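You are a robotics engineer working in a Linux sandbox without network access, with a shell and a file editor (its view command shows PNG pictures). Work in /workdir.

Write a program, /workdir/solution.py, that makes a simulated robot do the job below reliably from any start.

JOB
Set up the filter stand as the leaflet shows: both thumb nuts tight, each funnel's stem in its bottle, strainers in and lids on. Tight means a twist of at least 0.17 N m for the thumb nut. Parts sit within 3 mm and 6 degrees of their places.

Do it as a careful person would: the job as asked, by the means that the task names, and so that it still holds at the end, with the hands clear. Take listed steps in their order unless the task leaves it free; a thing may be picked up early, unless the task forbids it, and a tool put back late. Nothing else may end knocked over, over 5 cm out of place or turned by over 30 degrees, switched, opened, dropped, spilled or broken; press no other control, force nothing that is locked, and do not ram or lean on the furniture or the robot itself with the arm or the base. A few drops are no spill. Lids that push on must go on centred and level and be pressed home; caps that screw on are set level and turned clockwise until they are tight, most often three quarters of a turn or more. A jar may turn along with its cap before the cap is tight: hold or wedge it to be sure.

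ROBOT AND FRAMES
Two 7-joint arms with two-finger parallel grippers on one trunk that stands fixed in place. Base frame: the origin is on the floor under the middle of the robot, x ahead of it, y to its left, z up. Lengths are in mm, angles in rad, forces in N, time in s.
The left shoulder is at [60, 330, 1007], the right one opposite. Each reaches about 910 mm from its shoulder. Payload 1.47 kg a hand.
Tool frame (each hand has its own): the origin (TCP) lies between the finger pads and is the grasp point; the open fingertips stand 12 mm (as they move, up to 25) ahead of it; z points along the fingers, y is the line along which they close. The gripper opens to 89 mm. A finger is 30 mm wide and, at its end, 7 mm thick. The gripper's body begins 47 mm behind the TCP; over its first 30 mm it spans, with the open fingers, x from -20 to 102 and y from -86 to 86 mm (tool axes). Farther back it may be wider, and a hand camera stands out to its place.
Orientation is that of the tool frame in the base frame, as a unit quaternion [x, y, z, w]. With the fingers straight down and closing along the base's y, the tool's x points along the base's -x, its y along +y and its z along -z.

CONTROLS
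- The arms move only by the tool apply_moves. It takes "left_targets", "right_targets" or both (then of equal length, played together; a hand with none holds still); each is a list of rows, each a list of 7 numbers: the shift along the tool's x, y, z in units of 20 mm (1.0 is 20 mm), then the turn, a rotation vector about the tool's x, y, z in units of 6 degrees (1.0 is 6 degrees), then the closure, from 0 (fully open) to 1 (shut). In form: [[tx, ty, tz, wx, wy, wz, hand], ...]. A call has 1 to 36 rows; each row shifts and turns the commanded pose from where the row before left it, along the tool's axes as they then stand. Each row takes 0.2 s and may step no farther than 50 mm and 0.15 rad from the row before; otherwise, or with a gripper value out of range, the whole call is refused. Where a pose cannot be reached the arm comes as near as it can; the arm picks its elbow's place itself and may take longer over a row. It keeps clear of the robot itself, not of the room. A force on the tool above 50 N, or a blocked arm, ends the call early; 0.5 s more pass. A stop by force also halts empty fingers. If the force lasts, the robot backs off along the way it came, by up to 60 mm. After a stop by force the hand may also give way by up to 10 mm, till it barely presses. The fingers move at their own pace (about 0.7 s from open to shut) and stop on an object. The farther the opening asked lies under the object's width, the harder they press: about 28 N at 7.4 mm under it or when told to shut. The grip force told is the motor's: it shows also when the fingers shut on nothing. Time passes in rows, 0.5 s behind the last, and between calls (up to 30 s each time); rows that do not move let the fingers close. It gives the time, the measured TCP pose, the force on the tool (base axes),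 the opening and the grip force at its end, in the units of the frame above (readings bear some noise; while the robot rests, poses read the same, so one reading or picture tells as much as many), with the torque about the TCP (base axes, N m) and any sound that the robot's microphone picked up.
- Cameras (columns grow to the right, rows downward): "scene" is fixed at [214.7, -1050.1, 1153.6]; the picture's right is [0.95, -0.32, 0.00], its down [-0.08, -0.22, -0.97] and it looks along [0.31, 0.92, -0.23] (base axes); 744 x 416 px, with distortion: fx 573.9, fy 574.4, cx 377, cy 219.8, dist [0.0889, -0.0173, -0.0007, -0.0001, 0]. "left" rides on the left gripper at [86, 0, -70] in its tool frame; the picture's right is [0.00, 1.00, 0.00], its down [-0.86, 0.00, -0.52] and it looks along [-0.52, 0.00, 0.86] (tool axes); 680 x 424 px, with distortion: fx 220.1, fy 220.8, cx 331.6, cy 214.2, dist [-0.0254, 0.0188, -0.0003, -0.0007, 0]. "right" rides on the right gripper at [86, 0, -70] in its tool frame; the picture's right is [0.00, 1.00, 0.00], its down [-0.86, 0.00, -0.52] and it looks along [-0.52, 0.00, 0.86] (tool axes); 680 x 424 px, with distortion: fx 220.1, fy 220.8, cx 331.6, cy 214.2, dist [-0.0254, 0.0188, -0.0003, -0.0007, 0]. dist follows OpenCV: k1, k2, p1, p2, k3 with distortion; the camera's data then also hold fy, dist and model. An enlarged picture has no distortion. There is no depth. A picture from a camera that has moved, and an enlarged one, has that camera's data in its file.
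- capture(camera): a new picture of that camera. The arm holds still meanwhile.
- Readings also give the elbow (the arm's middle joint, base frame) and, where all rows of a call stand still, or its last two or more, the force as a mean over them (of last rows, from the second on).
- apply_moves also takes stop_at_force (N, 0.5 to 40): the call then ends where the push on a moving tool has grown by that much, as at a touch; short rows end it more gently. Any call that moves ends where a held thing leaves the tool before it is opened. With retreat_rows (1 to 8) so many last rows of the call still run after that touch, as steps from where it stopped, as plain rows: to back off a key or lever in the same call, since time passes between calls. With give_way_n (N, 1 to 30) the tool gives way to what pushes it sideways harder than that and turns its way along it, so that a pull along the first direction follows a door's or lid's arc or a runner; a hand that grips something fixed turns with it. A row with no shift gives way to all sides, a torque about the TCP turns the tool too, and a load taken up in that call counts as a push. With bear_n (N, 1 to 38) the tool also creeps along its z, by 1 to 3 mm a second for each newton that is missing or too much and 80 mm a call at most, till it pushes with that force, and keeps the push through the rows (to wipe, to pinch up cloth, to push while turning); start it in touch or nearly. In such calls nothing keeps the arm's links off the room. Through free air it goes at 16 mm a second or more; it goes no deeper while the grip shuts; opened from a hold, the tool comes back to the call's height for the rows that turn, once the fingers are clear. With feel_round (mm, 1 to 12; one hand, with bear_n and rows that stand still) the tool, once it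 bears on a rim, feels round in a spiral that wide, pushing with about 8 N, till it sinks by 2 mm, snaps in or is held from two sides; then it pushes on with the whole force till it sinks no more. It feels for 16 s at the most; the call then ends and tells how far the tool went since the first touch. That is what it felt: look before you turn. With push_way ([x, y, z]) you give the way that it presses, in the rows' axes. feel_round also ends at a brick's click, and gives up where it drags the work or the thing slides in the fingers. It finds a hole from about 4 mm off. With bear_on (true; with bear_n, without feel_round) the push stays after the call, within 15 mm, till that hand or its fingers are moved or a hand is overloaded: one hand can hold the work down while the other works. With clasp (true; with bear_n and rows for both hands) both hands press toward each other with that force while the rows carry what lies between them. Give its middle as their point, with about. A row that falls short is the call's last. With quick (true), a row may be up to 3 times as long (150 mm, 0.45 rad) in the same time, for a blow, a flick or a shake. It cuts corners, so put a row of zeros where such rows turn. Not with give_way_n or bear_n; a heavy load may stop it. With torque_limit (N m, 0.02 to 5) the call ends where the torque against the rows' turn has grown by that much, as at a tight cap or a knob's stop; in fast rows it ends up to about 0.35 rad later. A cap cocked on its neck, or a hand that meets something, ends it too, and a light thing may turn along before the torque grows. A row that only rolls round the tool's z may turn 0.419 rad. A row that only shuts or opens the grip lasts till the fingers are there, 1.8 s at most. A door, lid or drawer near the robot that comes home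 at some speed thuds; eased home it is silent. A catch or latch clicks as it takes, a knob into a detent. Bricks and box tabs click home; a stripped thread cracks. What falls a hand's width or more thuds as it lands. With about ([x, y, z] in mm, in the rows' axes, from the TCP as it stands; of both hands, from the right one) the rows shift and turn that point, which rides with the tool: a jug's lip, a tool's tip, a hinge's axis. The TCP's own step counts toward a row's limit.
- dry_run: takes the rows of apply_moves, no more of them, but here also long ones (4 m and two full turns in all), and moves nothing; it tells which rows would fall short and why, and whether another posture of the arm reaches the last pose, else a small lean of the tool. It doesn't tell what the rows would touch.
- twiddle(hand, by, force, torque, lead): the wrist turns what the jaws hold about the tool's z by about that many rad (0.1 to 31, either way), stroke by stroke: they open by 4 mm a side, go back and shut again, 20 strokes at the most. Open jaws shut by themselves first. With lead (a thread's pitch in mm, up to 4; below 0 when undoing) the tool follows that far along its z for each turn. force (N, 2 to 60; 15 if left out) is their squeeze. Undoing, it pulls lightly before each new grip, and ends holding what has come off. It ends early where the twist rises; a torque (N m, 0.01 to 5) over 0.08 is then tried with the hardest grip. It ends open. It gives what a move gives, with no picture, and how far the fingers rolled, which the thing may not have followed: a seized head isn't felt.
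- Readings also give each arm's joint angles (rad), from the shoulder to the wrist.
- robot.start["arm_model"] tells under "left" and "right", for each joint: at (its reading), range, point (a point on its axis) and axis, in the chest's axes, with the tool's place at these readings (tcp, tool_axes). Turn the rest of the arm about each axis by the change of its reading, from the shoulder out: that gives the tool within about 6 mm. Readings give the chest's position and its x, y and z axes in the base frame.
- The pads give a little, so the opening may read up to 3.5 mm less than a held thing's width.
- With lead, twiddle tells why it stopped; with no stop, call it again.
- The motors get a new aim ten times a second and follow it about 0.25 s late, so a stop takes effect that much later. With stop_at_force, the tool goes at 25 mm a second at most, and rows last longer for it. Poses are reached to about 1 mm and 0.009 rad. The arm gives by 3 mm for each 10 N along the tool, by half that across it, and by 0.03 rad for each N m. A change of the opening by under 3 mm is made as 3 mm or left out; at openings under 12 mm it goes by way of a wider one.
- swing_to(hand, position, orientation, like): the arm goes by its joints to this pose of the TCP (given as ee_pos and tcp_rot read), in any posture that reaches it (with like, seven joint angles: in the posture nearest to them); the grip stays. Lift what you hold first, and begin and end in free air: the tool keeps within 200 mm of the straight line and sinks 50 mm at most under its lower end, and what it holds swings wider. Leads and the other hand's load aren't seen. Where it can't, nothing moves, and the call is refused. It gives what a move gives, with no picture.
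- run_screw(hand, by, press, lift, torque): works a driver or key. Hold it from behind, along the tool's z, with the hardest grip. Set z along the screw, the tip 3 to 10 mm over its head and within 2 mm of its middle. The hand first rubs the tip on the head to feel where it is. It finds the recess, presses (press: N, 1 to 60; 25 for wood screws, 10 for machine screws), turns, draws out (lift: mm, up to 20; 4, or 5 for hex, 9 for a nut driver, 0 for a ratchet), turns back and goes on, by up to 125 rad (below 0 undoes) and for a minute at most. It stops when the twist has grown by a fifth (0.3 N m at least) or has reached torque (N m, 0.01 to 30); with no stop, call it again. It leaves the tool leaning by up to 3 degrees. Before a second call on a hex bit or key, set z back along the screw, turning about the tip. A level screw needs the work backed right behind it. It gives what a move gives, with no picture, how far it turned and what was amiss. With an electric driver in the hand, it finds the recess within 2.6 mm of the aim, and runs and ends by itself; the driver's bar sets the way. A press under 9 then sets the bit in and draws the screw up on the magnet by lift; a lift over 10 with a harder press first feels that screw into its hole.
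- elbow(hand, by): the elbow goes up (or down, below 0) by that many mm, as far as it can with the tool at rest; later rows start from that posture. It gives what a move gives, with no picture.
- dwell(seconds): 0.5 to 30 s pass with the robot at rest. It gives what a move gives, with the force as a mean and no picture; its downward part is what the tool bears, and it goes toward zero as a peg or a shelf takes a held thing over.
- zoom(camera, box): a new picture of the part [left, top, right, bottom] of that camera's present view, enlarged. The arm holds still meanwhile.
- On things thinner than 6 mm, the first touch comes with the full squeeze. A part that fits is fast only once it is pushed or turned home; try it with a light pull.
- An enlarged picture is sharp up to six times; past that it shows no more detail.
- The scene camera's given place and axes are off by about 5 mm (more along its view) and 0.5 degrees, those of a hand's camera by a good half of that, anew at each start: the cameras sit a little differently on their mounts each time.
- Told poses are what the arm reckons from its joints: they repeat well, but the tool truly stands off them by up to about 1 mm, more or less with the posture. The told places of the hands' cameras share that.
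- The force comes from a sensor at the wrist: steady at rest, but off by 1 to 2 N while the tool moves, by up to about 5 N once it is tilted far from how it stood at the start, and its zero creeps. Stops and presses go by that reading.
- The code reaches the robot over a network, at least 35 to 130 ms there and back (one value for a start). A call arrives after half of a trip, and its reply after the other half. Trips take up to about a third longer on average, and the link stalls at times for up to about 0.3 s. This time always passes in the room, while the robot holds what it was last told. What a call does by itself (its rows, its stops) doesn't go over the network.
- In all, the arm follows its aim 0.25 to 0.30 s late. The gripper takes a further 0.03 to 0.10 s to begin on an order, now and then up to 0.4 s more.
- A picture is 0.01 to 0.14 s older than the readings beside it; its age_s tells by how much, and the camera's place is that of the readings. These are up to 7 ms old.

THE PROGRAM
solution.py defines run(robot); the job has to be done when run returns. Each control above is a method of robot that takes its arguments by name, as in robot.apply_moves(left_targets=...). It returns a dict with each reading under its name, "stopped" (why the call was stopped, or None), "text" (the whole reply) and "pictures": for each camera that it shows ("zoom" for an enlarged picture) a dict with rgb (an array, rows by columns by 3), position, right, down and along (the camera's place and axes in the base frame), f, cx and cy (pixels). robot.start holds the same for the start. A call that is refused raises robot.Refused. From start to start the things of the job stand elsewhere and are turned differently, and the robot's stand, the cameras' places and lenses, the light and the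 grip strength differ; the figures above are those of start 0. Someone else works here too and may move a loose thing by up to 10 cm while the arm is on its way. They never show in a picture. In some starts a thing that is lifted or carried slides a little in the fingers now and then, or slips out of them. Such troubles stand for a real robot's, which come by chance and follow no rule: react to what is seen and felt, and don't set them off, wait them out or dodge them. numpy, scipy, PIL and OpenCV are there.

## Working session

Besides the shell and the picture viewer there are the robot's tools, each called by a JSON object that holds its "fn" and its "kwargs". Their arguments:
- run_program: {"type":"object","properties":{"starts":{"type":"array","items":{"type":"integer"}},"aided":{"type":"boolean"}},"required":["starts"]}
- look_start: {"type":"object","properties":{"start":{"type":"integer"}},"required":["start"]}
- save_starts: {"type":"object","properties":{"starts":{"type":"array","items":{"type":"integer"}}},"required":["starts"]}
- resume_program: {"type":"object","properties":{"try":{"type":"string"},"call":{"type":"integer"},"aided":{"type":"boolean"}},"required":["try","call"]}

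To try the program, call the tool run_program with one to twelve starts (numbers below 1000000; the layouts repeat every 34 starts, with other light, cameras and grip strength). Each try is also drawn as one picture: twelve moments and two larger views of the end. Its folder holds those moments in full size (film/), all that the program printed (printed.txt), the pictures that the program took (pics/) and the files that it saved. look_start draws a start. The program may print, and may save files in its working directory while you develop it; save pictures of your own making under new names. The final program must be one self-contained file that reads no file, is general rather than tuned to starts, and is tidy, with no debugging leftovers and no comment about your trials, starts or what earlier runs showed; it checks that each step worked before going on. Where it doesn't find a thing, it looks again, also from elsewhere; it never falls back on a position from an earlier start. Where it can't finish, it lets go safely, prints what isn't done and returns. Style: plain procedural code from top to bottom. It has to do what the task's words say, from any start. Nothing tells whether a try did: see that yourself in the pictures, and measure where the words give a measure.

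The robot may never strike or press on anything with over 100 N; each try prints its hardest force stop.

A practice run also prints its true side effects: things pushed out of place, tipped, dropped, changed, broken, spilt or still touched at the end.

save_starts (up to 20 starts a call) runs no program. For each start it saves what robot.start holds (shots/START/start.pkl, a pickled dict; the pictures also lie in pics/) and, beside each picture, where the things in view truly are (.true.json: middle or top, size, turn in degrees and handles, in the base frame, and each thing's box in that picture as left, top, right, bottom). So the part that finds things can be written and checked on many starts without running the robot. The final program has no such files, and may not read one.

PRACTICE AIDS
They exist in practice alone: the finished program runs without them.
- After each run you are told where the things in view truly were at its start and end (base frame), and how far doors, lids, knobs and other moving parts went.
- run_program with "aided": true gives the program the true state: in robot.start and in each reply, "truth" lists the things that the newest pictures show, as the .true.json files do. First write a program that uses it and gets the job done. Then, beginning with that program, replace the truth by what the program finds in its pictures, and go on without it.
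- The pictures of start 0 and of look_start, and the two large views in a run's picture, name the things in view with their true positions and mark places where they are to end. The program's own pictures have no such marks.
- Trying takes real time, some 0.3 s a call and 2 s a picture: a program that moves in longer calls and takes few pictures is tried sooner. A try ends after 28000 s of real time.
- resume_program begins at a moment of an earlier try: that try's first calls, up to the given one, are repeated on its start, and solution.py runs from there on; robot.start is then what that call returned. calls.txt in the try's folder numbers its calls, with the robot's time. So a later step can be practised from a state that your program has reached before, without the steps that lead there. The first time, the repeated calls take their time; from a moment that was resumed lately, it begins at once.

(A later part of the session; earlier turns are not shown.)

```bash
cd /workdir && cat src/60_look.py src/65_find.py src/70_survey.py
```

```text
# ---------------------------------------------------------------- looking

def hand_view(hand, picture):
    view = make_view(picture, state.correction[hand], width=width_of(hand))
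    view.hand, view.tool = hand, view.told @ inverse(state.mount[hand])
    return view


def zoom(hand, box):
    return hand_view(hand, call("zoom", camera=hand, box=[int(value) for value in box])["pictures"]["zoom"])


def close_up(hand, points, margin=8.0):
    """An enlarged picture that takes in the points."""
    lens = state.lens[hand]
    lens.pose = tool_of(hand) @ state.mount[hand] @ state.correction[hand]
    pixels, depth = project(lens, points)
    size = np.array(lens.rgb.shape[1::-1], float)
    pixels = np.clip(pixels[depth > 10] if (depth > 10).any() else size[None] / 2, 0, size)
    border = margin * lens.fx / max(depth.min(), 80)
    half = size * np.clip(((np.ptp(pixels, axis=0) / 2 + border) / size).max(), 1 / 11, 0.5)
    middle = np.clip((pixels.min(axis=0) + pixels.max(axis=0)) / 2, half, size - half)
    return zoom(hand, (*(middle - half), *(middle + half)))


def look_at(hand, kind, pose, margin=8.0):
    return close_up(hand, carry(pose, part_points(kind)), margin)


def calibrate(hand):
    """Finds how the hand's camera truly sits from its view of the open fingers; tells whether they showed well."""
    state.correction[hand] = np.eye(4)
    edges = FINGER_EDGES.reshape(-1, 3)
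    views = [close_up(hand, carry(tool_of(hand), edges * (1, side, 1)), 6) for side in (-1, 1)]
    tool, camera = views[0].tool, views[0].told
    for view in views:
        view.tool = None
    seen, score, _ = fit("fingers", tool, views, free(4, 4, 9, 0, 0.5, 0.5, camera), pivot=carry(tool, (0, 0, 10)),
                         spacing=0.7)
    state.correction[hand] = inverse(camera) @ tool @ inverse(seen) @ camera
    return score > 0.6

# ---------------------------------------------------------------- finding the parts

# The plan of the table: the x and y of its corner, its cells' size, and its columns (along x) and rows.
CORNER, CELL, CELLS = np.array([270.0, -520.0]), 1.5, (420, 770)

# Colours as (green / the table's green, red / green, blue / green).
COLOURS = {"base": (0.5, 0.8, 1.22), "rack": (0.8, 1.2, 0.76), "bridge": (1.15, 1.0, 0.98), "lid": (0.32, 2.8, 0.98),
           "bottle": (0.44, 1.42, 0.66), "funnel": (0.62, 0.95, 1.0), "strainer": (0.32, 0.96, 1.02),
           "nut": (0.38, 1.0, 1.0)}

# The heights above the table at which a part may stand, the height and radii of its ring, and where its colour is.
RINGS = {"lid": ((0,), 9.5, (27,), 18), "bottle": ((0,), 92, (10.5,), 15), "funnel": ((0, 10), 82, (27, 24.6), 9),
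         "strainer": ((0, 38), 51, (27, 23.3), 9), "nut": ((26, 0), 13, (12.2,), 8),
         "bridge": ((0, 5, 10), 12, (24,), 27)}


def tint_of(view):
    """The picture's log colours against the table's, and a fourth channel that is 0 where the gripper is."""
    if view.tint is None:
        pixels = view.rgb[::6, ::6].reshape(-1, 3).astype(np.float32) + 3
        light = pixels.mean(axis=1)
        table = (np.ptp(pixels, axis=1) < 0.22 * light) & (light > np.percentile(light, 35))
        tint = np.log((view.rgb.astype(np.float32) + 3) / np.median(pixels[table] if table.any() else pixels, axis=0))
        rows, columns = np.mgrid[4:tint.shape[0]:8, 4:tint.shape[1]:8]
        rays = np.stack([(columns - view.cx) / view.fx, (rows - view.cy) / view.fy, np.ones(rows.shape)], axis=-1)
        clear = in_sight(view, carry(view.pose, 400 * rays.reshape(-1, 3))) | (rows.ravel() < 8)
        clear = cv2.resize(clear.reshape(rows.shape).astype(np.float32), tint.shape[1::-1]) > 0.99
        view.tint = np.dstack([tint, clear]).astype(np.float32)
    return view.tint


def from_above(views, z):
    """The level at height z as the pictures show it: its mean colour, and the edges on which they agree."""
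    colour, edges = np.zeros((*CELLS[::-1], 3), np.float32), np.zeros(CELLS[::-1], np.complex64)
    count = np.zeros(CELLS[::-1], np.float32)
    level = np.array([[CELL, 0, CORNER[0]], [0, CELL, CORNER[1]], [0, 0, z], [0, 0, 1]])
    for view in views:
        lens = np.array([[view.fx, 0, view.cx], [0, view.fy, view.cy], [0, 0, 1]])
        plan = cv2.warpPerspective(tint_of(view), lens @ inverse(view.pose)[:3] @ level, CELLS,
                                   flags=cv2.INTER_LINEAR | cv2.WARP_INVERSE_MAP)
        seen = cv2.erode((plan[..., 3] > 0.99).astype(np.uint8), np.ones((3, 3)))
        left, top, width, height = cv2.boundingRect(seen)
        if width and height:
            part = np.s_[top:top + height, left:left + width]
            plan, seen = plan[part][..., :3], seen[part]
            slope = cv2.Scharr(plan, cv2.CV_32F, 1, 0) + 1j * cv2.Scharr(plan, cv2.CV_32F, 0, 1)
            doubled = (slope ** 2).sum(axis=2)
            edges[part] += seen * doubled / (abs(doubled) + 2.0)
            colour[part] += seen[..., None] * plan
            count[part] += seen
    return colour / np.maximum(count, 1)[..., None], edges / (count + 0.3)


def likeness(kind, colour):
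    """From 0 to 1, how near log colours are to a part's own."""
    red, green, blue = np.moveaxis(colour, -1, 0)
    off = (np.stack([green, red - green, blue - green], axis=-1) - np.log(COLOURS[kind]).astype(np.float32))
    return np.exp(-0.5 * norm(off / np.float32((0.3, 0.3 if kind == "lid" else 0.11, 0.15))) ** 2)


def along_ring(image, radius, edges=False):
    """For each cell, the mean of a plan along a ring round it, or how well its edges follow that ring."""
    steps = np.arange(-int(radius / CELL) - 3, int(radius / CELL) + 4) * CELL
    spot = steps[None] + 1j * steps[:, None]
    ring = np.exp(-0.5 * (abs(spot) - radius) ** 2)
    ring /= ring.sum()
    if not edges:
        return cv2.filter2D(image, -1, ring)
    ring = ring * np.exp(2j * np.angle(spot))
    return cv2.filter2D(image.real.copy(), -1, ring.real) + cv2.filter2D(image.imag.copy(), -1, ring.imag)


def ring_spots(kind, views):
    """Poses at which the pictures show a part's ring in its colour, the clearest first."""
    feet, height, radii, tinted = RINGS[kind]
    spots = []
    for foot in feet:
        colour, edges = from_above(views, TABLE + foot + height)
        score = (np.mean([along_ring(edges, radius, edges=True) for radius in radii], axis=0)
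                 * np.sqrt(np.maximum(along_ring(likeness(kind, colour), tinted), 0)))
        if kind in ("funnel", "strainer"):
            score *= 1 - along_ring(likeness("rack", colour), 25.5)
        for row, column in zip(*np.nonzero((score == ndimage.maximum_filter(score, 15)) & (score > 0.08))):
            spots.append((score[row, column], upright(*(CORNER + CELL * np.array([column, row])), TABLE + foot)))
    return sorted(spots, key=lambda spot: -spot[0])


def patch_spots(kind, views):
    """Poses that the large patches of a part's colour give, the largest first."""
    colour, _ = from_above(views, TABLE + height_of(kind))
    mask = cv2.morphologyEx((likeness(kind, colour) > 0.35).astype(np.uint8), cv2.MORPH_OPEN, np.ones((5, 5)))
    full = 4 * SHAPES[kind][0].a[0] * SHAPES[kind][0].b[0] / CELL ** 2
    spots = []
    for contour in cv2.findContours(mask, cv2.RETR_EXTERNAL, cv2.CHAIN_APPROX_SIMPLE)[0]:
        middle, (length, width), angle = cv2.minAreaRect(contour)
        if length * width > 0.45 * full:
            yaw = (angle + 90 * (length < width)) * DEG
            spots.append((min(length * width / full, 1), upright(*(CORNER + CELL * np.array(middle)), TABLE, yaw)))
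    return sorted(spots, key=lambda spot: -spot[0])


def bridge_spots(views):
    """Poses that pairs of rings give which lie as far apart as the bridge's holes."""
    spots = []
    for (one, a), (other, b) in itertools.combinations(ring_spots("bridge", views)[:30], 2):
        x, y, z = (a - b)[:3, 3]
        if abs(np.hypot(x, y) - 2 * BOTTLE_X) < 5 and abs(z) < 6:
            spots.append((np.sqrt(one * other), upright(*(a + b)[:3, 3] / 2, np.arctan2(y, x))))
    return sorted(spots, key=lambda spot: -spot[0])


def best_views(kind, pose, views, count=3):
    """The pictures that show a part at this pose most nearly whole and from above."""
    points = carry(pose, part_points(kind))
    ranks = [in_sight(view, points).mean() - norm((view.pose - pose)[:2, 3]) / 2000 for view in views]
    return [views[i] for i in np.argsort(ranks)[::-1][:count] if ranks[i] > 0.4]


def find(kind, views, count, known):
    """Up to so many parts of a kind that the pictures show apart from the known things, the surest first."""
    if kind in ("base", "rack"):
        spots, freedom = patch_spots(kind, views), free(25, 25, yaw=6)
    elif kind == "bridge":
        spots, freedom = bridge_spots(views), None
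    else:
        spots, freedom = ring_spots(kind, views), free(3, 3)
    solid = [item for item in known if item.kind not in ("rack", "block")]
    for rack in (item for item in known if item.kind == "rack" and kind in ("funnel", "strainer")):
        spots = [(clearness, pose) for clearness, pose in spots
                 if (gap_to(rack, pose[None, :3, 3] * (1, 1, 0) + (TABLE + 40) * UP) < 0) == (pose[2, 3] > TABLE)]
    found, tried = [], []
    for clearness, pose in spots:
        top = carry(pose, [(0, 0, height_of(kind))])
        taken = any(gap_to(item, top * (1, 1, 0) + item.pose[2, 3] * UP + 0.9 * height_of(item.kind) * UP) < 5
                    for item in solid)
        again = any(norm((pose - other)[:3, 3]) < 8 for other in tried)
        if taken or again or len(tried) >= count + 4 or (found and clearness < 0.3 * spots[0][0]):
            continue
        tried.append(pose)
        ways = free(4, 4, 6, 18, 5, 3, pose) if freedom is None else freedom
        pose, score, _ = fit(kind, pose, best_views(kind, pose, views), ways, solid, spacing=3.0)
        if score > SURE[kind]:
            found.append((score * np.sqrt(clearness), thing(kind, pose)))
    parts = []
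    for _, part in sorted(found, key=lambda pair: -pair[0]):
        if all(norm((part.pose - other.pose)[:2, 3]) > 22 for other in parts):
            parts.append(part)
    return parts[:count]


def find_posts(nuts, views):
    """The block and its posts, which stand in a row beside the two nuts."""
    x, y, _ = (nuts[0].pose - nuts[-1].pose)[:3, 3] if nuts else (0, 0, 0)
    options = []
    for yaw in np.arctan2(y, x) + np.array([0, np.pi]) if abs(np.hypot(x, y) - 60) < 5 else ():
        block = upright(*(nuts[0].pose + nuts[1].pose)[:2, 3] / 2, TABLE, yaw) @ frame((0, 25, 0))
        for nut in nuts:
            nut.pose = upright(*nut.pose[:3, 3], yaw)
        poses = [block @ frame((side * 30, 22, 6)) for side in (-1, 1)]
        fits = [fit("post", pose, best_views("post", pose, views), free(2, 2), spacing=3.0) for pose in poses]
        posts = [thing("post", pose) for pose, score, _ in fits if score > SURE["post"]]
        options.append((sum(score for _, score, _ in fits), [thing("block", block)] + posts))
    return max(options, key=lambda option: option[0])[1] if options else []


# The share of its outline that has to lie on edges for a part to count as seen.
SURE = {"base": 0.25, "rack": 0.2, "bridge": 0.22, "lid": 0.25, "bottle": 0.22, "funnel": 0.15, "strainer": 0.15,
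        "nut": 0.28, "post": 0.2}

# ---------------------------------------------------------------- looking over the table

LOOKOUTS = (("left", 420, 100), ("left", 630, 120), ("left", 630, 320), ("left", 420, 320),
            ("right", 420, -130), ("right", 630, -90), ("right", 630, -310), ("right", 420, -330))
COUNTS = {"base": 1, "rack": 1, "bridge": 1, "lid": 2, "bottle": 2, "strainer": 2, "funnel": 2, "nut": 2, "post": 2}


def look_down(hand, x, y, again=False):
    """Two pictures of the table under a lookout; looking again, from a little aside."""
    spot = np.array([x + 50 * again, y - 40 * again, 1060.0])
    state.closure[hand] = 0.0
    travel(hand, tool_pose(spot, 0.5 * bearing(hand, spot), 28 * DEG))
    if hand not in state.calibrated and calibrate(hand):
        state.calibrated.add(hand)
    return [zoom(hand, (170, top, 510, top + 212)) for top in (10, 110)]


def survey():
    """Finds the stand's parts and what holds them."""
    views = []
    for again in (False, True):
        for lookout in LOOKOUTS:
            views += look_down(*lookout, again)
        for view in views:
            view.pose = view.told @ state.correction[view.hand]
        things = []
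        for kind in COUNTS:
            nuts = [item for item in things if item.kind == "nut"]
            things += find_posts(nuts, views) if kind == "post" else find(kind, views, COUNTS[kind], things)
        missing = [kind for kind in COUNTS if sum(item.kind == kind for item in things) < COUNTS[kind]]
        if not missing and len(state.calibrated) == 2:
            break
    if set(missing) - {"rack"}:
        raise Trouble("not found: " + ", ".join(missing))
    state.things, state.surveyed = things, True


def search_for(part):
    """Finds a part that is not where it was: first from the lookouts near that place, then from all."""
    known = [item for item in state.things if item is not part]
    if part.kind == "post":
        raise Trouble("lost")
    lookouts = sorted(LOOKOUTS, key=lambda lookout: norm(lookout[1:] - part.pose[:2, 3] + (80, 0)))
    views = []
    for again, (number, lookout) in itertools.product((False, True), enumerate(lookouts)):
        views += look_down(*lookout, again)
        found = find(part.kind, views, 1, known) if number % 2 else None
        if found:
            part.pose = found[0].pose
            return
    raise Trouble(f"the {part.kind} is not found")
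```

```bash
cd /workdir && cat src/80_job.py src/90_run.py dev.py xq.py x3.py
```

```text
# ---------------------------------------------------------------- moving a part to its place

# Where to aim, try by try, toward the camera's side and across. The camera can't tell how a post's foot swings its way.
ASIDES = ((0, 0), (0, 0), (1, 0), (-1, 0), (0, 1), (0, -1), (2, 0), (-2, 0), (0, 2), (0, -2))
POST_ASIDES = [(0, 0)] + [(sign * 1.3 * i, 0) for i in range(1, 8) for sign in (1, -1)]


def all_of(kind):
    return [item for item in state.things if item.kind == kind]


def placed_at(kind, side):
    return next(item for item in all_of(kind) if item.placed and item.side == side)


def refit(item, views, freedoms, pivot=None):
    """Brings a thing's pose up to date, with more freedom where that fits clearly better; tells whether it shows."""
    others = [other for other in state.things if other is not item]
    best = 0.0, item.pose
    for freedom in freedoms:
        pose, score, _ = fit(item.kind, item.pose, views, freedom, others, pivot,
                             spacing=1.0 if item.kind in ("nut", "post") else 2.0)
        if score > 1.15 * best[0]:
            best = score, pose
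    if best[0] > 0.24:
        item.pose = best[1]
    return best[0] > 0.24


def seen_loose(hand, part):
    """Looks at a part that is about to be taken."""
    if part.kind == "bridge":
        freedoms = [free(4, 4, 2, 3, 2, 1.5, part.pose)]
    elif lean_of(part.pose) > 2 * DEG:
        freedoms = [free(4, 4, 2, 4, 4)]
    else:
        freedoms = [free(5, 5, yaw=2 * (part.kind == "post"))]
    return refit(part, [look_at(hand, part.kind, part.pose)], freedoms)


def seat_of(kind, side):
    """Where a part belongs, going by the part on which it rests."""
    base = all_of("base")[0].pose
    if kind in ("bottle", "post"):
        return base @ frame((side * BOTTLE_X, 0, 18) if kind == "bottle" else (side * POST_X, 0, 6))
    if kind in ("bridge", "nut"):
        studs = [carry(placed_at("post", end).pose, (0, 0, 170)) for end in (-1, 1)]
        x, y, _ = studs[1] - studs[0]
        if kind == "nut":
            return upright(*studs[(side + 1) // 2][:2], TABLE + 164.5, yaw_of(base))
        return upright(*(studs[0] + studs[1])[:2] / 2, TABLE + 152.5, np.arctan2(y, x))
    if kind == "funnel":
        bridge = all_of("bridge")[0].pose
        holes = carry(bridge, [(-BOTTLE_X, 0, 0), (BOTTLE_X, 0, 0)])
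        hole = holes[norm(holes - seat_of("bottle", side)[:3, 3]).argmin()]
        return upright(*hole[:2], TABLE + 96.5, yaw_of(base))
    under = placed_at("funnel" if kind == "strainer" else "strainer", side)
    return upright(*carry(under.pose, (0, 0, height_of(under.kind)))[:2],
                   TABLE + (138.3 if kind == "strainer" else 183.2), yaw_of(base))


def look_at_seat(hand, kind, side):
    """Measures anew the part on which a part is to rest."""
    seat = seat_of(kind, side)
    if kind in ("bridge", "nut"):
        posts = all_of("post") if kind == "bridge" else [placed_at("post", side)]
        under = min(posts, key=lambda post: norm(carry(post.pose, (0, 0, 170)) - carry(tool_of(hand), (86, 0, 0))))
        view = close_up(hand, carry(under.pose, [(0, 0, 150), (0, 0, 170)]), 14)
        freedoms, pivot = [free(4, 4), free(9, 9)], None
    else:
        below = {"bottle": "base", "post": "base", "funnel": "bridge", "strainer": "funnel", "lid": "strainer"}[kind]
        under = placed_at(below, side) if COUNTS[below] == 2 else all_of(below)[0]
        pivot = np.r_[seat[:2, 3], under.pose[2, 3] + height_of(below)]
        view = close_up(hand, pivot + 40 * np.array([(1, 0, 0), (-1, 0, 0), (0, 1, 0), (0, -1, 0)]))
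        yaw = 0.6 * (COUNTS[below] == 1)
        freedoms = [free(3, 3, yaw=yaw), free(10, 10, yaw=6 * yaw)]
    before = under.pose
    if not refit(under, [view], freedoms, pivot):
        raise Trouble(f"the place for the {kind} is not seen")
    for item in state.things:
        if item is not under and (item.placed or item.kind == "base"):
            item.pose = under.pose @ inverse(before) @ item.pose


def grip(part, goal):
    """Shuts a hand on a part; gives that hand, and the tool's pose with the part at its goal."""
    kind, width, stays = part.kind, GRIPS[part.kind][0], goal is part.pose
    for _ in range(4):
        choice, pick, place = choose_grip(part, part.pose if stays else goal)
        pick = place if stays else pick
        hand, planned = choice[0], part.pose
        state.closure[hand] = closure_for(width + 16)
        travel(hand, within_reach(hand, shifted(pick, (rise_over(kind) + 25) * UP), 633))
        if not seen_loose(hand, part):
            search_for(part)
        elif norm((part.pose - planned)[:3, 3]) < 7:
            break
    else:
        raise Trouble(f"the {kind} is not where it was seen")
    hold = inverse(planned) @ pick
    slide(hand, shifted(part.pose @ hold, (rise_over(kind) + 6) * UP))
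    if drive(hand, steps_to(state.aim[hand], part.pose @ hold, 5) + [part.pose @ hold], stop_at_force=6):
        part.failed.append(choice)
        raise Trouble(f"the fingers met something on their way to the {kind}")
    if seen_loose(hand, part) and norm(((part.pose @ hold) - tool_of(hand))[:2, 3]) > 0.7:
        settle(hand, part.pose @ hold, tolerance=0.7)
    set_opening(hand, width + 3, *[width - 9] * 3)
    if abs(width_of(hand) - width + 1) > 3.5:
        part.failed.append(choice)
        raise Trouble(f"the fingers did not shut on the {kind}")
    part.in_hand = inverse(tool_of(hand)) @ part.pose
    part.in_hand = shifted(part.in_hand, (0, -carry(part.in_hand, (0, 0, GRIPS[kind][1] + 6))[1], 0))
    part.taken_at, state.held[hand] = tool_of(hand), part
    return hand, place


def look_in_hand(hand, part):
    """Measures how a part sits in the fingers."""
    tool = tool_of(hand)
    part.pose = tool @ part.in_hand
    freedoms = [free(2, 1.5, 2, 1, 2, 1 * (part.kind == "bridge"), tool), free(8, 2, 12, 2, 14, 2, tool)]
    if part.kind == "post":
        along = upright(0, 0, 0, heading_of(tool))
        freedoms = [free(0, 1.5, 3, 1, axes=along), free(6, 2, 12, 2, axes=along)]
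    if not refit(part, [look_at(hand, part.kind, part.pose, 10)], freedoms, carry(tool, (0, 0, 12))):
        raise Trouble(f"the {part.kind} is not seen in the fingers")
    part.in_hand = inverse(tool) @ part.pose


def tool_at_seat(part, side, near):
    """The tool's pose that puts the held part in its seat, turned as nearly like the given pose as may be."""
    seat = seat_of(part.kind, side)
    turn = wrap(yaw_of(near @ part.in_hand) - yaw_of(seat))
    step = {"post": np.pi / 2, "bridge": np.pi}.get(part.kind)
    return seat @ frame(turn=(np.round(turn / step) * step if step else turn) * UP) @ inverse(part.in_hand)


def hover_over(kind, place):
    """The tool's pose over a place from which the camera sees the seat past the held part."""
    back = 0 if kind in ("bottle", "post", "bridge") else 70 * place[:3, 2] * (1, 1, 0)
    return shifted(place, (ENTRY[kind] + 26) * UP - back) @ frame((0, 50 * (kind == "bridge"), 0))


def insert(hand, part, side, place):
    """Takes a held part to its seat and lowers it in; where it lands too high, tries again, then ever farther aside."""
    kind, entry = part.kind, ENTRY[part.kind]
    for number, aside in enumerate(POST_ASIDES if kind == "post" else ASIDES):
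        if number < 2 or number % 5 == 0:
            travel(hand, within_reach(hand, hover_over(kind, place), 633))
            look_in_hand(hand, part)
            look_at_seat(hand, kind, side)
            place = tool_at_seat(part, side, place)
        aim = shifted(place, carry(upright(0, 0, 0, heading_of(place)), (*aside, 0)))
        if norm((aim - state.aim[hand])[:2, 3]) > 15:
            slide(hand, shifted(aim, (entry + 20) * UP))
        settle(hand, shifted(aim, (entry + 4) * UP), part.in_hand[:3, 3])
        low = 5.5 if kind == "nut" else -4
        near = shifted(aim, min(entry, 20) * UP)
        poses = steps_to(state.aim[hand], near, 5 if entry > 30 else 2) + steps_to(near, shifted(aim, low * UP), 2)
        drive(hand, poses + poses[-1:], stop_at_force=6 if kind == "nut" else 8)
        part.pose = tool_of(hand) @ part.in_hand
        if (tool_of(hand) - place)[2, 3] < {"nut": entry - 1.8, "post": 6}.get(kind, 2.8):
            return
        slide(hand, shifted(tool_of(hand), ((place - tool_of(hand))[2, 3] + entry + 5) * UP), 8)
    raise Trouble(f"the {kind} does not go into its place")


def let_go(hand, part):
    """Opens the fingers without moving the part, and draws them up clear of it."""
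    slide(hand, tool_of(hand))
    state.held[hand] = None
    set_opening(hand, *[GRIPS[part.kind][0] + 9] * 3)
    slide(hand, shifted(state.aim[hand], (rise_over(part.kind) + 6) * UP), 10)


def sits_well(hand, part, side):
    """Looks whether a part that was let go is in its seat."""
    slide(hand, within_reach(hand, shifted(state.aim[hand], 20 * UP), 633))
    seat = seat_of(part.kind, side)
    part.pose = upright(*part.pose[:2, 3], seat[2, 3], yaw_of(part.pose))
    freedoms = [free(2, 2, yaw=0.5 * (part.kind == "bridge")), free(5, 5, 8, 6, 6, 2 * (part.kind == "bridge"))]
    if part.kind == "post":
        freedoms = [free(4, 4)]
    return (refit(part, [look_at(hand, part.kind, part.pose)], freedoms) and norm((part.pose - seat)[:2, 3]) < 5
            and -6 < (part.pose - seat)[2, 3] < 3 and lean_of(part.pose) < 4 * DEG)


def round_stud(start, axis, step, sink=0.0):
    """The poses of one clockwise stroke about an upright axis."""
    shares = np.linspace(0, 1, int(np.ceil(2 * STROKE / step)) + 1)
    return [shifted(turned(start, -2 * STROKE * t * UP, axis), -t * sink * UP) for t in shares]


def screw_down(hand, nut):
    """Swings the hand about the stud: lightly holding the nut until it drags, then firmly until it is tight."""
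    width, start, state.held[hand] = GRIPS["nut"][0], tool_of(hand), None
    axis = (start @ nut.in_hand)[:3, 3]
    lowest, sink = start[2, 3] - (axis[2] - TABLE - 164.5) + 1, PITCH * STROKE / np.pi
    dragged = 0
    for _ in range(40):
        set_opening(hand, *[width - 1.5] * 2)
        glide(hand, round_stud(start, axis, 0.14, sink)[1:])
        twist = twist_of(hand)
        set_opening(hand, *[width + 9] * 2)
        dragged = dragged + 1 if twist - twist_of(hand) > 0.035 else 0
        start = shifted(start, -min(sink, start[2, 3] - lowest) * UP)
        glide(hand, round_stud(start, axis, 0.14)[::-1])
        if dragged == 2:
            break
    for _ in range(4):
        idle, hardest = twist_of(hand), 0.0
        set_opening(hand, width + 3, *[width - 9] * 3)
        for pose in round_stud(start, axis, 0.04)[1:]:
            glide(hand, [pose])
            hardest = max(hardest, twist_of(hand) - idle)
            if hardest > 0.27:
                break
        if hardest > 0.21:
            return
        set_opening(hand, *[width + 9] * 2)
        glide(hand, round_stud(start, axis, 0.14)[::-1])
    raise Trouble("the nut does not come tight")


def mount(kind, side):
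    """Puts a part of this kind in its place, with new tries where a step fails."""
    seat = seat_of(kind, side)
    part = min((item for item in all_of(kind) if not item.placed), key=lambda item: norm((item.pose - seat)[:2, 3]))
    for _ in range(5):
        try:
            seat = seat_of(kind, side)
            on_stud = kind == "nut" and norm((part.pose - seat)[:3, 3] * (2, 2, 1)) < 12
            hand, place = grip(part, part.pose if on_stud else seat)
            if not on_stud:
                slide(hand, shifted(state.aim[hand], draw_out(part) * UP), 10)
                insert(hand, part, side, place)
            if kind == "nut":
                screw_down(hand, part)
            let_go(hand, part)
            if sits_well(hand, part, side):
                part.placed, part.side = True, side
                return
            print(f"The {kind} does not sit well.")
        except Trouble as trouble:
            print(f"With a {kind}: {trouble}.")
            free_hands()
    raise Trouble(f"a {kind} could not be put in its place")


def free_hands():
    """Puts back what a hand holds, and draws the open fingers up."""
    hand = state.busy
    part = hand and state.held[hand]
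    if part:
        place = part.taken_at
        travel(hand, within_reach(hand, shifted(place, 80 * UP), 633))
        drive(hand, steps_to(state.aim[hand], shifted(place, -UP), 3), stop_at_force=5)
        part.pose = tool_of(hand) @ part.in_hand
        let_go(hand, part)
    elif hand:
        set_opening(hand, *[max(width_of(hand), 88.8 * (1 - state.closure[hand])) + 6] * 2)
        slide(hand, within_reach(hand, shifted(state.aim[hand], 60 * UP), 633), 10)

# ---------------------------------------------------------------- the job

def begin(robot):
    start = robot.start
    state.robot, state.reading, state.model = robot, start, start["arm_model"]
    state.chest = np.array(start["chest position"], float)
    state.aim = {hand: tool_of(hand) for hand in HANDS}
    state.closure, state.held = dict.fromkeys(HANDS, 0.0), dict.fromkeys(HANDS)
    state.correction, state.calibrated = {hand: np.eye(4) for hand in HANDS}, set()
    state.lens = {hand: make_view(start["pictures"][hand], np.eye(4)) for hand in HANDS}
    state.mount = {hand: inverse(tool_of(hand)) @ state.lens[hand].told for hand in HANDS}
    state.things, state.busy, state.surveyed = [], "right", False


def run(robot):
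    begin(robot)
    steps = [(kind, order) for kind in ("bottle", "post", "bridge", "nut", "funnel", "strainer", "lid")
             for order in (1, -1)[:COUNTS[kind]]]
    try:
        survey()
        far = 1 if all_of("base")[0].pose[0, 0] > 0 else -1
        while steps:
            mount(steps[0][0], steps[0][1] * far)
            steps.pop(0)
        print("The filter stand is set up.")
    except (Trouble, robot.Refused) as trouble:
        print(f"Stopped: {trouble}. Not done: {', '.join(kind for kind, _ in steps)}.")
    if state.busy:
        park(state.busy)


# ======== development wrapper
import pickle as _pk, time as _tm, os as _os, sys as _sys, copy as _cp, traceback as _tb
LOG=[]; VERBOSE=[True]; EXTRA={'survey':[]}; SHORT=[]
np.set_printoptions(suppress=True,linewidth=250,precision=2)
_out=open('trace.txt','w'); _print=print
def trace(*a): _print(*a,file=_out,flush=True)
def print(*a): trace('!!',*a); _print('@%d'%getattr(state,'n',0),*a)
def pstr(p): return '%s r%s'%(p[:3,3].round(2),(turn_of(p)/DEG).round(2))
_call=call
def call(control,**k):
    r=_call(control,**k); state.n=getattr(state,'n',0)+1
    ex=[l for l in r['text'].split('\n') if not l.startswith(('left_','right_','time','chest','left joints','right joints','stops so','hardest'))]
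    if control not in('zoom','capture'):
        h=k.get('hand') or ('left' if 'left_targets' in k else 'right' if 'right_targets' in k else state.busy or 'right')
        fn=[f.name for f in _tb.extract_stack()[:-1] if f.name not in('drive','glide','slide','<listcomp>')][-1]
        trace('   #%d %.0fs %s %s'%(state.n,r['time'],fn,h[0]),len(k.get(h+'_targets',[])),r[h+'_ee_pos'],'F',r[h+'_force'],'T',r[h+'_torque'],'w',r[h+'_gripper_width'],r[h+'_gripper_force'],'Ey',int(r[h+'_elbow'][1]),'J',np.round(r[h+'_joint angles'],1),ex or '')
    return r
_make_view=make_view
def make_view(*a,**k):
    v=_make_view(*a,**k); v.n=getattr(state,'n',0); return v
def small(v):
    if not hasattr(v,'copy'):
        v.copy=SimpleNamespace(**{**vars(v),'tint':None,'rgb':cv2.imencode('.jpg',v.rgb,[1,95,cv2.IMWRITE_JPEG_SAMPLING_FACTOR,cv2.IMWRITE_JPEG_SAMPLING_FACTOR_444])[1].ravel()})
    v.copy.pose=v.pose; return v.copy
_T0=_tm.time()
_fit=fit
def fit(kind,pose,views,freedom,others=(),pivot=None,spacing=2.0):
    r=_fit(kind,pose,views,freedom,others,pivot,spacing)
    if not views: return r
    LOG.append(dict(kind=kind,start=pose,views=[small(v) for v in views],freedom=np.array(freedom),others=[SimpleNamespace(kind=o.kind,pose=o.pose.copy()) for o in others],k=dict(pivot=pivot,spacing=spacing),result=r))
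    fn=[f.name for f in _tb.extract_stack()[:-1] if f.name not in('refit','<listcomp>')][-1]
    trace('  fit%d @%d'%(len(LOG)-1,views[-1].n),fn,kind,pstr(r[0]),'d',(r[0]-pose)[:3,3].round(1),'s %.2f n %d'%r[1:])
    return r
_look_down=look_down
def look_down(*a,**k):
    v=_look_down(*a,**k); EXTRA['survey']+=[small(x) for x in v]; return v
_choose=choose_grip
def choose_grip(part,goal):
    t=_tm.time(); r=_choose(part,goal); trace(' grip',r[0][0],'tilt %.0f along %d'%(r[0][1]/DEG,r[0][2]),'head %.0f %.0f'%(heading_of(r[1])/DEG,heading_of(r[2])/DEG),'%.1fs'%(_tm.time()-t)); return r
_lih=look_in_hand
def look_in_hand(hand,part):
    a=part.in_hand; _lih(hand,part); D=part.in_hand@inverse(a); trace(' inhand',(carry(D,(0,0,12))-(0,0,12)).round(2),(turn_of(D)/DEG).round(2))
_insert=insert
def insert(hand,part,side,place):
    _insert(hand,part,side,place); trace(' depth',(part.pose-seat_of(part.kind,side))[:3,3].round(2))
def checkpoint(tag):
    d={k:v for k,v in vars(state).items() if k not in('robot','reading','lens')}
    d['lens']={h:SimpleNamespace(**{**vars(v),'rgb':v.rgb.shape}) for h,v in state.lens.items()}
    CK[state.n]=_pk.dumps((tag,d))
CK={}
def restore(robot,run,n):
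    import glob
    tag,d=_pk.loads(_pk.load(open(glob.glob('/workdir/runs/%s*/ck.pkl'%run)[0],'rb'))[n])
    vars(state).update(d); state.robot=robot; state.reading=robot.start
    for v in state.lens.values(): v.rgb=np.zeros(v.rgb,np.uint8)
    return tag
_mount=mount
def mount(kind,side):
    trace('=====',kind,side,'@%d'%state.n,'real %.0f cpu %.0f rss %d'%(_tm.time()-_T0,_tm.process_time(),__import__('resource').getrusage(0).ru_maxrss/1000)); checkpoint(('mount',kind,side)); _mount(kind,side)
_screw=screw_down
def screw_down(hand,nut,*a):
    trace('== screw @%d'%state.n); checkpoint(('screw',hand,*a)); _screw(hand,nut,*a)
def dump():
    _pk.dump((LOG,EXTRA),open('log.pkl','wb')); _pk.dump(CK,open('ck.pkl','wb'))
NAMES={'filter stand base':'base','funnel bridge':'bridge','square post':'post','catch bottle':'bottle','plastic funnel':'funnel','cone strainer':'strainer','strainer lid':'lid','thumb nut':'nut','funnel rack':'rack'}
def true_things(tr):
    return [thing(NAMES[t['name']],upright(t['centre'][0],t['centre'][1],t['foot_top_z'][0],t['yaw']*DEG)) for t in tr if t['name'] in NAMES]
_run=run
def run(robot):
    try: _run(robot)
    finally: dump()

# quick scan: no screwing; on a search take all lookouts, stop if the part is toppled (needs aided)
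def screw_down(hand,nut): state.held[hand]=None
_sw=sits_well
def sits_well(hand,part,side): return part.kind=='nut' or _sw(hand,part,side)
_sf=search_for
def search_for(part):
    trace('== search @%d'%state.n); checkpoint(('search',part.kind))
    tr=state.robot.capture(camera='scene').get('truth',[]); state.n+=1
    top=[t for t in tr if t.get('tilt',0)>8]
    if top or part.kind=='post':
        vs=[v for l in LOOKOUTS for v in look_down(*l)]
        EXTRA['lost']=[small(v) for v in vs]; EXTRA['truth']=tr; EXTRA['known']=[SimpleNamespace(kind=o.kind,pose=o.pose,home=o.home,placed=o.placed) for o in state.things if o is not part]
        print('toppled',part.kind,pstr(part.pose),[(t['name'],t['centre'],t['yaw'],t['tilt']) for t in top]); raise SystemExit
    try:
        _sf(part); print('found',part.kind,pstr(part.pose))
    except Trouble as t:
        print('search failed',part.kind,pstr(part.pose)); raise SystemExit

# dataset: drop parts on purpose, then take the lookouts
def run(robot):
    import random
    try:
        begin(robot); survey()
        seed=int(abs(state.things[0].pose[0,3]*7+state.things[0].pose[1,3])); R=random.Random(seed)
        forced=MODE if MODE is not None else seed%2
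        EXTRA['before']=[SimpleNamespace(kind=o.kind,pose=o.pose) for o in state.things]
        for kind in ('bottle','bridge','nut','post','funnel','strainer','lid'):
            parts=all_of(kind); R.shuffle(parts)
            for part in parts[:2 if kind in('funnel','strainer') else 1]:
                if forced and kind=='bridge': continue
                try:
                    hand,_=grip(part,part.pose)
                    up=draw_out(part)+R.uniform(0,50) if not forced else draw_out(part)+R.uniform(20,40)
                    goal=shifted(state.aim[hand],up*UP); slide(hand,within_reach(hand,goal,633),15)
                    if forced:
                        g=goal@frame(turn=(0,R.uniform(25,40)*DEG,0))
                        g=turned(g,R.uniform(-50,50)*DEG*UP,g[:3,3])
                        g=shifted(g,(R.uniform(-30,30),R.uniform(-30,30),25 if kind in('lid','nut') else 0))
                        slide(hand,within_reach(hand,g,633),15)
                    state.held[hand]=None; part.dropped=True
                    set_opening(hand,*[GRIPS[kind][0]+20]*3)
                    slide(hand,within_reach(hand,shifted(state.aim[hand],70*UP),633),25)
                except Trouble as t:
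                    print('gen',kind,t); state.held[state.busy]=None; free_hands()
        T={}
        global call
        c0=call
        def call(control,**k):
            r=c0(control,**k)
            for t in r.get('truth',[]): T[(t['name'],tuple(t['centre']))]=t
            return r
        EXTRA['lost']=[small(v) for l in LOOKOUTS for v in look_down(*l)]
        EXTRA['truth']=list(T.values()); EXTRA['dropped']=[SimpleNamespace(kind=o.kind,pose=o.pose,dropped=hasattr(o,'dropped')) for o in state.things]
        checkpoint(('lost',)); _print('ck',state.n,'forced',forced)
        _print([(NAMES[t['name']],[int(c) for c in t['centre']],t['tilt']) for t in T.values() if t['name'] in NAMES and t['tilt']>1])
    finally: dump()
MODE=1
```

```bash
cd /workdir && cat t30.py lib.py dbg.py tr.py ed.py st.sh && (python3 t30.py "range(0,34)" > t30.out 2>&1 &) ; cat t27.py t28.py
```

```text
# offline planning (grips + routes) on layouts; optional toppled samples
exec(open('/workdir/lib.py').read())
from tr import truth
import sys
exec(open('dev.py').read().split('NAMES=')[1].split('_run=')[0].join(['NAMES=','']))
def setup(s):
    begin(SimpleNamespace(start=pickle.load(open('shots/%d/start.pkl'%s,'rb'))))
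    T=truth(s); T=T if isinstance(T,list) else list(T.values()); state.things=true_things(T); state.surveyed=True
    state.reading=dict(state.reading)
    front=min(t.pose[0,3] for t in state.things)-55
    X=CORNER[0]+CELL*np.arange(CELLS[0])[None]; Y=CORNER[1]+CELL*np.arange(CELLS[1])[:,None]
    state.bare=(X>front)&(Y>-350)
    b=all_of('bridge')[0].pose; state.bare&=np.hypot(X-b[0,3],Y-b[1,3])>75
def put(hand,tool,w,joints=None):
    state.aim[hand]=tool; state.reading[hand+'_joint angles']=posture(hand,tool) if joints is None else joints; state.reading[hand+'_gripper_width']=w; state.closure[hand]=closure_for(w)
STAT=[]
def go(hand,goal):
    t=time.time()
    try: up,over,down,stops=route(hand,goal)
    except Trouble: return '!'
    q=postures_along(hand,stops[-1],down)[-1] if stops else postures_along(hand,joints_of(hand),up+over+down)[-1]
    put(hand,goal,width_of(hand),q); STAT.append((time.time()-t,over[-1][2,3]))
    return str(len(stops)) if stops else '-'
PARK={'left':tool_pose((480,300,1400),0,70*DEG),'right':tool_pose((420,-470,1100),0)}
def simulate(part,ch,pick,place,rest):
    hand=ch[0]; kind=part.kind; r=''
    if state.busy!=hand:
        r+='p'+go(state.busy,PARK[state.busy]); state.busy=hand
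    state.reading[hand+'_gripper_width']=GRIPS[kind][0]+16; state.closure[hand]=closure_for(GRIPS[kind][0]+16)
    r+=go(hand,within_reach(hand,lifted(pick,rise_over(kind,part.pose,pick)+25),633))
    put(hand,shifted(pick,draw_out(part)*UP),GRIPS[kind][0],follow(hand,joints_of(hand),shifted(pick,draw_out(part)*UP),6)); part.in_hand=inverse(pick)@part.pose; state.held[hand]=part
    r+=go(hand,within_reach(hand,hover_over(kind,place) if rest is None else lifted(place,30),633)); state.held[hand]=None
    return r
def steps():
    far=1 if all_of('base')[0].pose[0,0]>0 else -1
    for kind in ("bottle", "post", "bridge", "nut", "funnel", "strainer", "lid"):
        for o in (1,-1)[:COUNTS[kind]]:
            side=o*far; seat=seat_of(kind,side); c=[i for i in all_of(kind) if not i.placed]
            part=min(c,key=lambda item: norm((item.pose - seat)[:2, 3])) if c else thing(kind,seat)
            if not c: state.things.append(part)
            else: yield part,seat
            part.pose=seat; part.placed=True; part.side=side
if __name__=='__main__':
  for s in eval(sys.argv[1]):
    setup(s); out=[]; t0=time.time()
    for h in HANDS: put(h,PARK[h],88)
    for part,seat in steps():
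        try:
            ch,pick,place,rest=plan_move(part,seat); r=simulate(part,ch,pick,place,rest)
            h=ch[0]; up=lifted(place,rise_over(part.kind,seat,place)+26); up=within_reach(h,up,633); put(h,up,GRIPS[part.kind][0]+9,follow(h,joints_of(h),up,6))
            out.append('%s:%s%d%s%s%s'%(part.kind[:2],ch[0][0],round(ch[1]/DEG),'/%d'%ch[2] if ch[2] else '','R' if rest is not None else '',r))
        except Trouble as e: out.append(part.kind+':FAIL')
    print(s,*out,'%.0fs'%(time.time()-t0),flush=True)
  print('route time',np.mean([a for a,b in STAT]),max(a for a,b in STAT))
import glob
for _f in sorted(glob.glob('/workdir/src/[1-9]*.py'))+['/workdir/dbg.py']: exec(compile(open(_f).read(),_f,'exec'))
import pickle,glob,time
def draw(view,items,sc=1.0,txt=''):
    im=cv2.resize(view.rgb[...,::-1].copy(),None,fx=sc,fy=sc,interpolation=cv2.INTER_AREA if sc<1 else cv2.INTER_CUBIC)
    for kind,pose,*o in items:
        P,_=outline(kind,carry(inverse(pose),view.pose[:3,3]),1.5); P=carry(pose,P)
        s=in_sight(view,P,o[0] if o else ()); uv,_=project(view,P)
        for (u,v),k in zip((uv+0.5)*sc-0.5,s):
            if abs(u)<5000 and abs(v)<5000: cv2.circle(im,(int(round(u*8)),int(round(v*8))),6,(0,255,0) if k else (0,0,255),-1,cv2.LINE_AA,3)
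    cv2.putText(im,txt,(3,14),0,0.45,(0,0,0),3);cv2.putText(im,txt,(3,14),0,0.45,(0,255,255),1)
    return im
def sheet(ims,cols,name='v/a.png'):
    h=max(i.shape[0] for i in ims); w=max(i.shape[1] for i in ims)
    M=np.zeros(((len(ims)+cols-1)//cols*h,cols*w,3),np.uint8)
    for k,i in enumerate(ims): M[k//cols*h:k//cols*h+i.shape[0],k%cols*w:k%cols*w+i.shape[1]]=i
    cv2.imwrite(name,M)
def pstr(p): return '%s r%s'%(p[:3,3].round(2),(turn_of(p)/DEG).round(2))
def oldview(p,corr=None):
    h=p['hand']; t=frame(p['read'][h+'_ee_pos']); t[:3,:3]=Rotation.from_quat(p['read'][h+'_tcp_rot']).as_matrix()
    return make_view(p,np.eye(4) if corr is None else corr,t,p['read'][h+'_gripper_width'])
np.set_printoptions(suppress=True,linewidth=200)
def load(run):
    LOG,EXTRA=pickle.load(open((glob.glob('/workdir/runs/%s/log.pkl'%run)+glob.glob('/workdir/runs/%s*/log.pkl'%run))[0],'rb'))
    vs=[v for e in LOG for v in e['views']]+[v for l in EXTRA.values() if isinstance(l,list) for v in l if hasattr(v,'rgb')]
    for v in vs:
        if v.rgb.ndim==1: v.rgb=cv2.imdecode(v.rgb,1)
    return LOG,EXTRA
import json,pickle,numpy as np
def truth(s):
    T={}
    for c in ['scene','left','right']:
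        for t in json.load(open(f'shots/{s%34}/pics/000_{c}.true.json'))['things']:
            T[(t['name'],tuple(t['centre']))]=t
    return [T[k] for k in sorted(T)]
def sub(f,a,b):
    s=open(f).read(); assert s.count(a)==1,(f,s.count(a),a); open(f,'w').write(s.replace(a,b))

def cut(f,a,b,new):
    s=open(f).read(); assert s.count(a)==1,(a,s.count(a)); i=s.index(a); j=s.index(b,i) if b else len(s); open(f,'w').write(s[:i]+new+s[j:])
#!/bin/bash
# st.sh run [from-regex] [to-regex] : compact trace
f=$(ls -d /workdir/runs/$1* | head -1)/trace.txt
sed -n "/${2:-.}/,/${3:-ZZZZ}/p" $f | sed 's/ T \[[^]]*\]//; s/; the commanded pose.*//; s/  */ /g' | cut -c1-${W:-200}
from t26 import *
import copy
def masked(view,things):
    tint=tint_of(view).copy(); mask=np.ones(tint.shape[:2],np.uint8)
    for item in things:
        pixels,depth=project(view,carry(item.pose,part_points(item.kind)))
        if depth.min()>30:
            hull=cv2.convexHull(pixels.astype(np.int32)); cv2.fillPoly(mask,[hull],0); cv2.polylines(mask,[hull],True,0,7)
    tint[...,3]*=mask
    return SimpleNamespace(**{**vars(view),'tint':tint})
BEF=int(sys.argv[1])
for r in sys.argv[2:]:
    LOG,EX=load(r); V=EX['lost']; B=EX['survey'][:16]
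    for a,b in zip(V,B): b.pose=b.told@inverse(a.told)@a.pose
    T=[(NAMES[t['name']],np.array(t['centre']),t['tilt']) for t in EX['truth'] if t['name'] in NAMES]
    known=[o for o in EX['dropped'] if any(k==o.kind and t<20 and norm(c[:2]-o.pose[:2,3])<12 for k,c,t in T) or o.kind=='block']
    for k,c,t in T:
        if t<20 and k=='lid' and not any(o.kind=='lid' and norm(c[:2]-o.pose[:2,3])<12 for o in known): known.append(thing('lid',upright(*c[:2],TABLE)))
    VM=[masked(v,known) for v in V]; BM=[masked(v,known) for v in B]
    @functools.cache
    def level(z):
        e=from_above(VM,z)[1]
        if BEF: e=e-from_above(BM,z)[1]
        return [np.pad(cv2.GaussianBlur(c.copy(),(0,0),0.8),70) for c in (e.real,e.imag)]
    print('==',r,[(k,c.astype(int).tolist(),t) for k,c,t in T if t>20])
    for kind in LEANS:
        if not any(k==kind and t>20 for k,c,t in T): continue
        t0=time.time(); spots=[(s,p,l) for l in LEANS[kind] for s,p in outline_spots(kind,l*DEG,TABLE,level)]
        out=[]
        for s,p,l in sorted(spots,key=lambda x:-x[0]):
            mid=carry(p,[(0,0,height_of(kind)/2)])
            if min(gap_to(o,mid) for o in known)<3: continue
            q,sc,n=fit(kind,p,best_views(kind,p,V),free(4,4,yaw=6*(l<180)),known,carry(p,(0,0,height_of(kind)/2)),3.0)
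            m=carry(q,(0,0,height_of(kind)/2))
            hit=[(k,t) for k,c,t in T if norm(c[:2]-m[:2])<12]
            out.append('%s(%d,%d)L%d %.2f/%.2f'%('*' if any(k==kind and abs(t-l)<15 for k,t in hit) else hit[0][0][:3] if hit else '',*m[:2],l,s,sc))
            if len(out)>=5: break
        print('  ',kind,' '.join(out))
from t26 import *
def crop(v,p,items,txt,R=45):
    uv,d=project(v,p[None]); r=int(R*v.fx/d[0]); u,w=uv[0].astype(int)
    sc=150/r; im=draw(v,items,sc); im=np.pad(im,((400,400),(400,400),(0,0))); U,W=int(u*sc)+400,int(w*sc)+400
    im=im[W-150:W+150,U-150:U+150].copy(); cv2.putText(im,txt,(3,14),0,0.45,(0,255,255),1); return im
ims=[]
for r,kind,c,lean in (('021_start26','strainer',(565,335),58),('022_start29','strainer',(627,415),58),('022_start23','strainer',(723,213),69),('022_start28','funnel',(842,401),180),('018_start11','strainer',(729,-30),58)):
    LOG,EX=load(r); V=EX['lost'] if 'lost' in EX else EX['survey'][20:40]
    res=[]
    for yaw in np.arange(0,360,360 if lean==180 else 20)*DEG:
        p=resting(kind,*c,TABLE,lean*DEG,yaw); vs=best_views(kind,p,V)
        q,s,n=fit(kind,p,vs,free(4,4,yaw=10*(lean<180)),(),carry(p,(0,0,25)),3.0); res.append((s,yaw,q))
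    res.sort(key=lambda x:-x[0]); print(r,[(round(s,2),round(y/DEG)) for s,y,q in res[:6]])
    q=res[0][2]; m=carry(q,(0,0,25))
    for v in vs[:2]: ims+=[crop(v,m,[],r),crop(v,m,[(kind,q)],'')]
sheet(ims,4)
```

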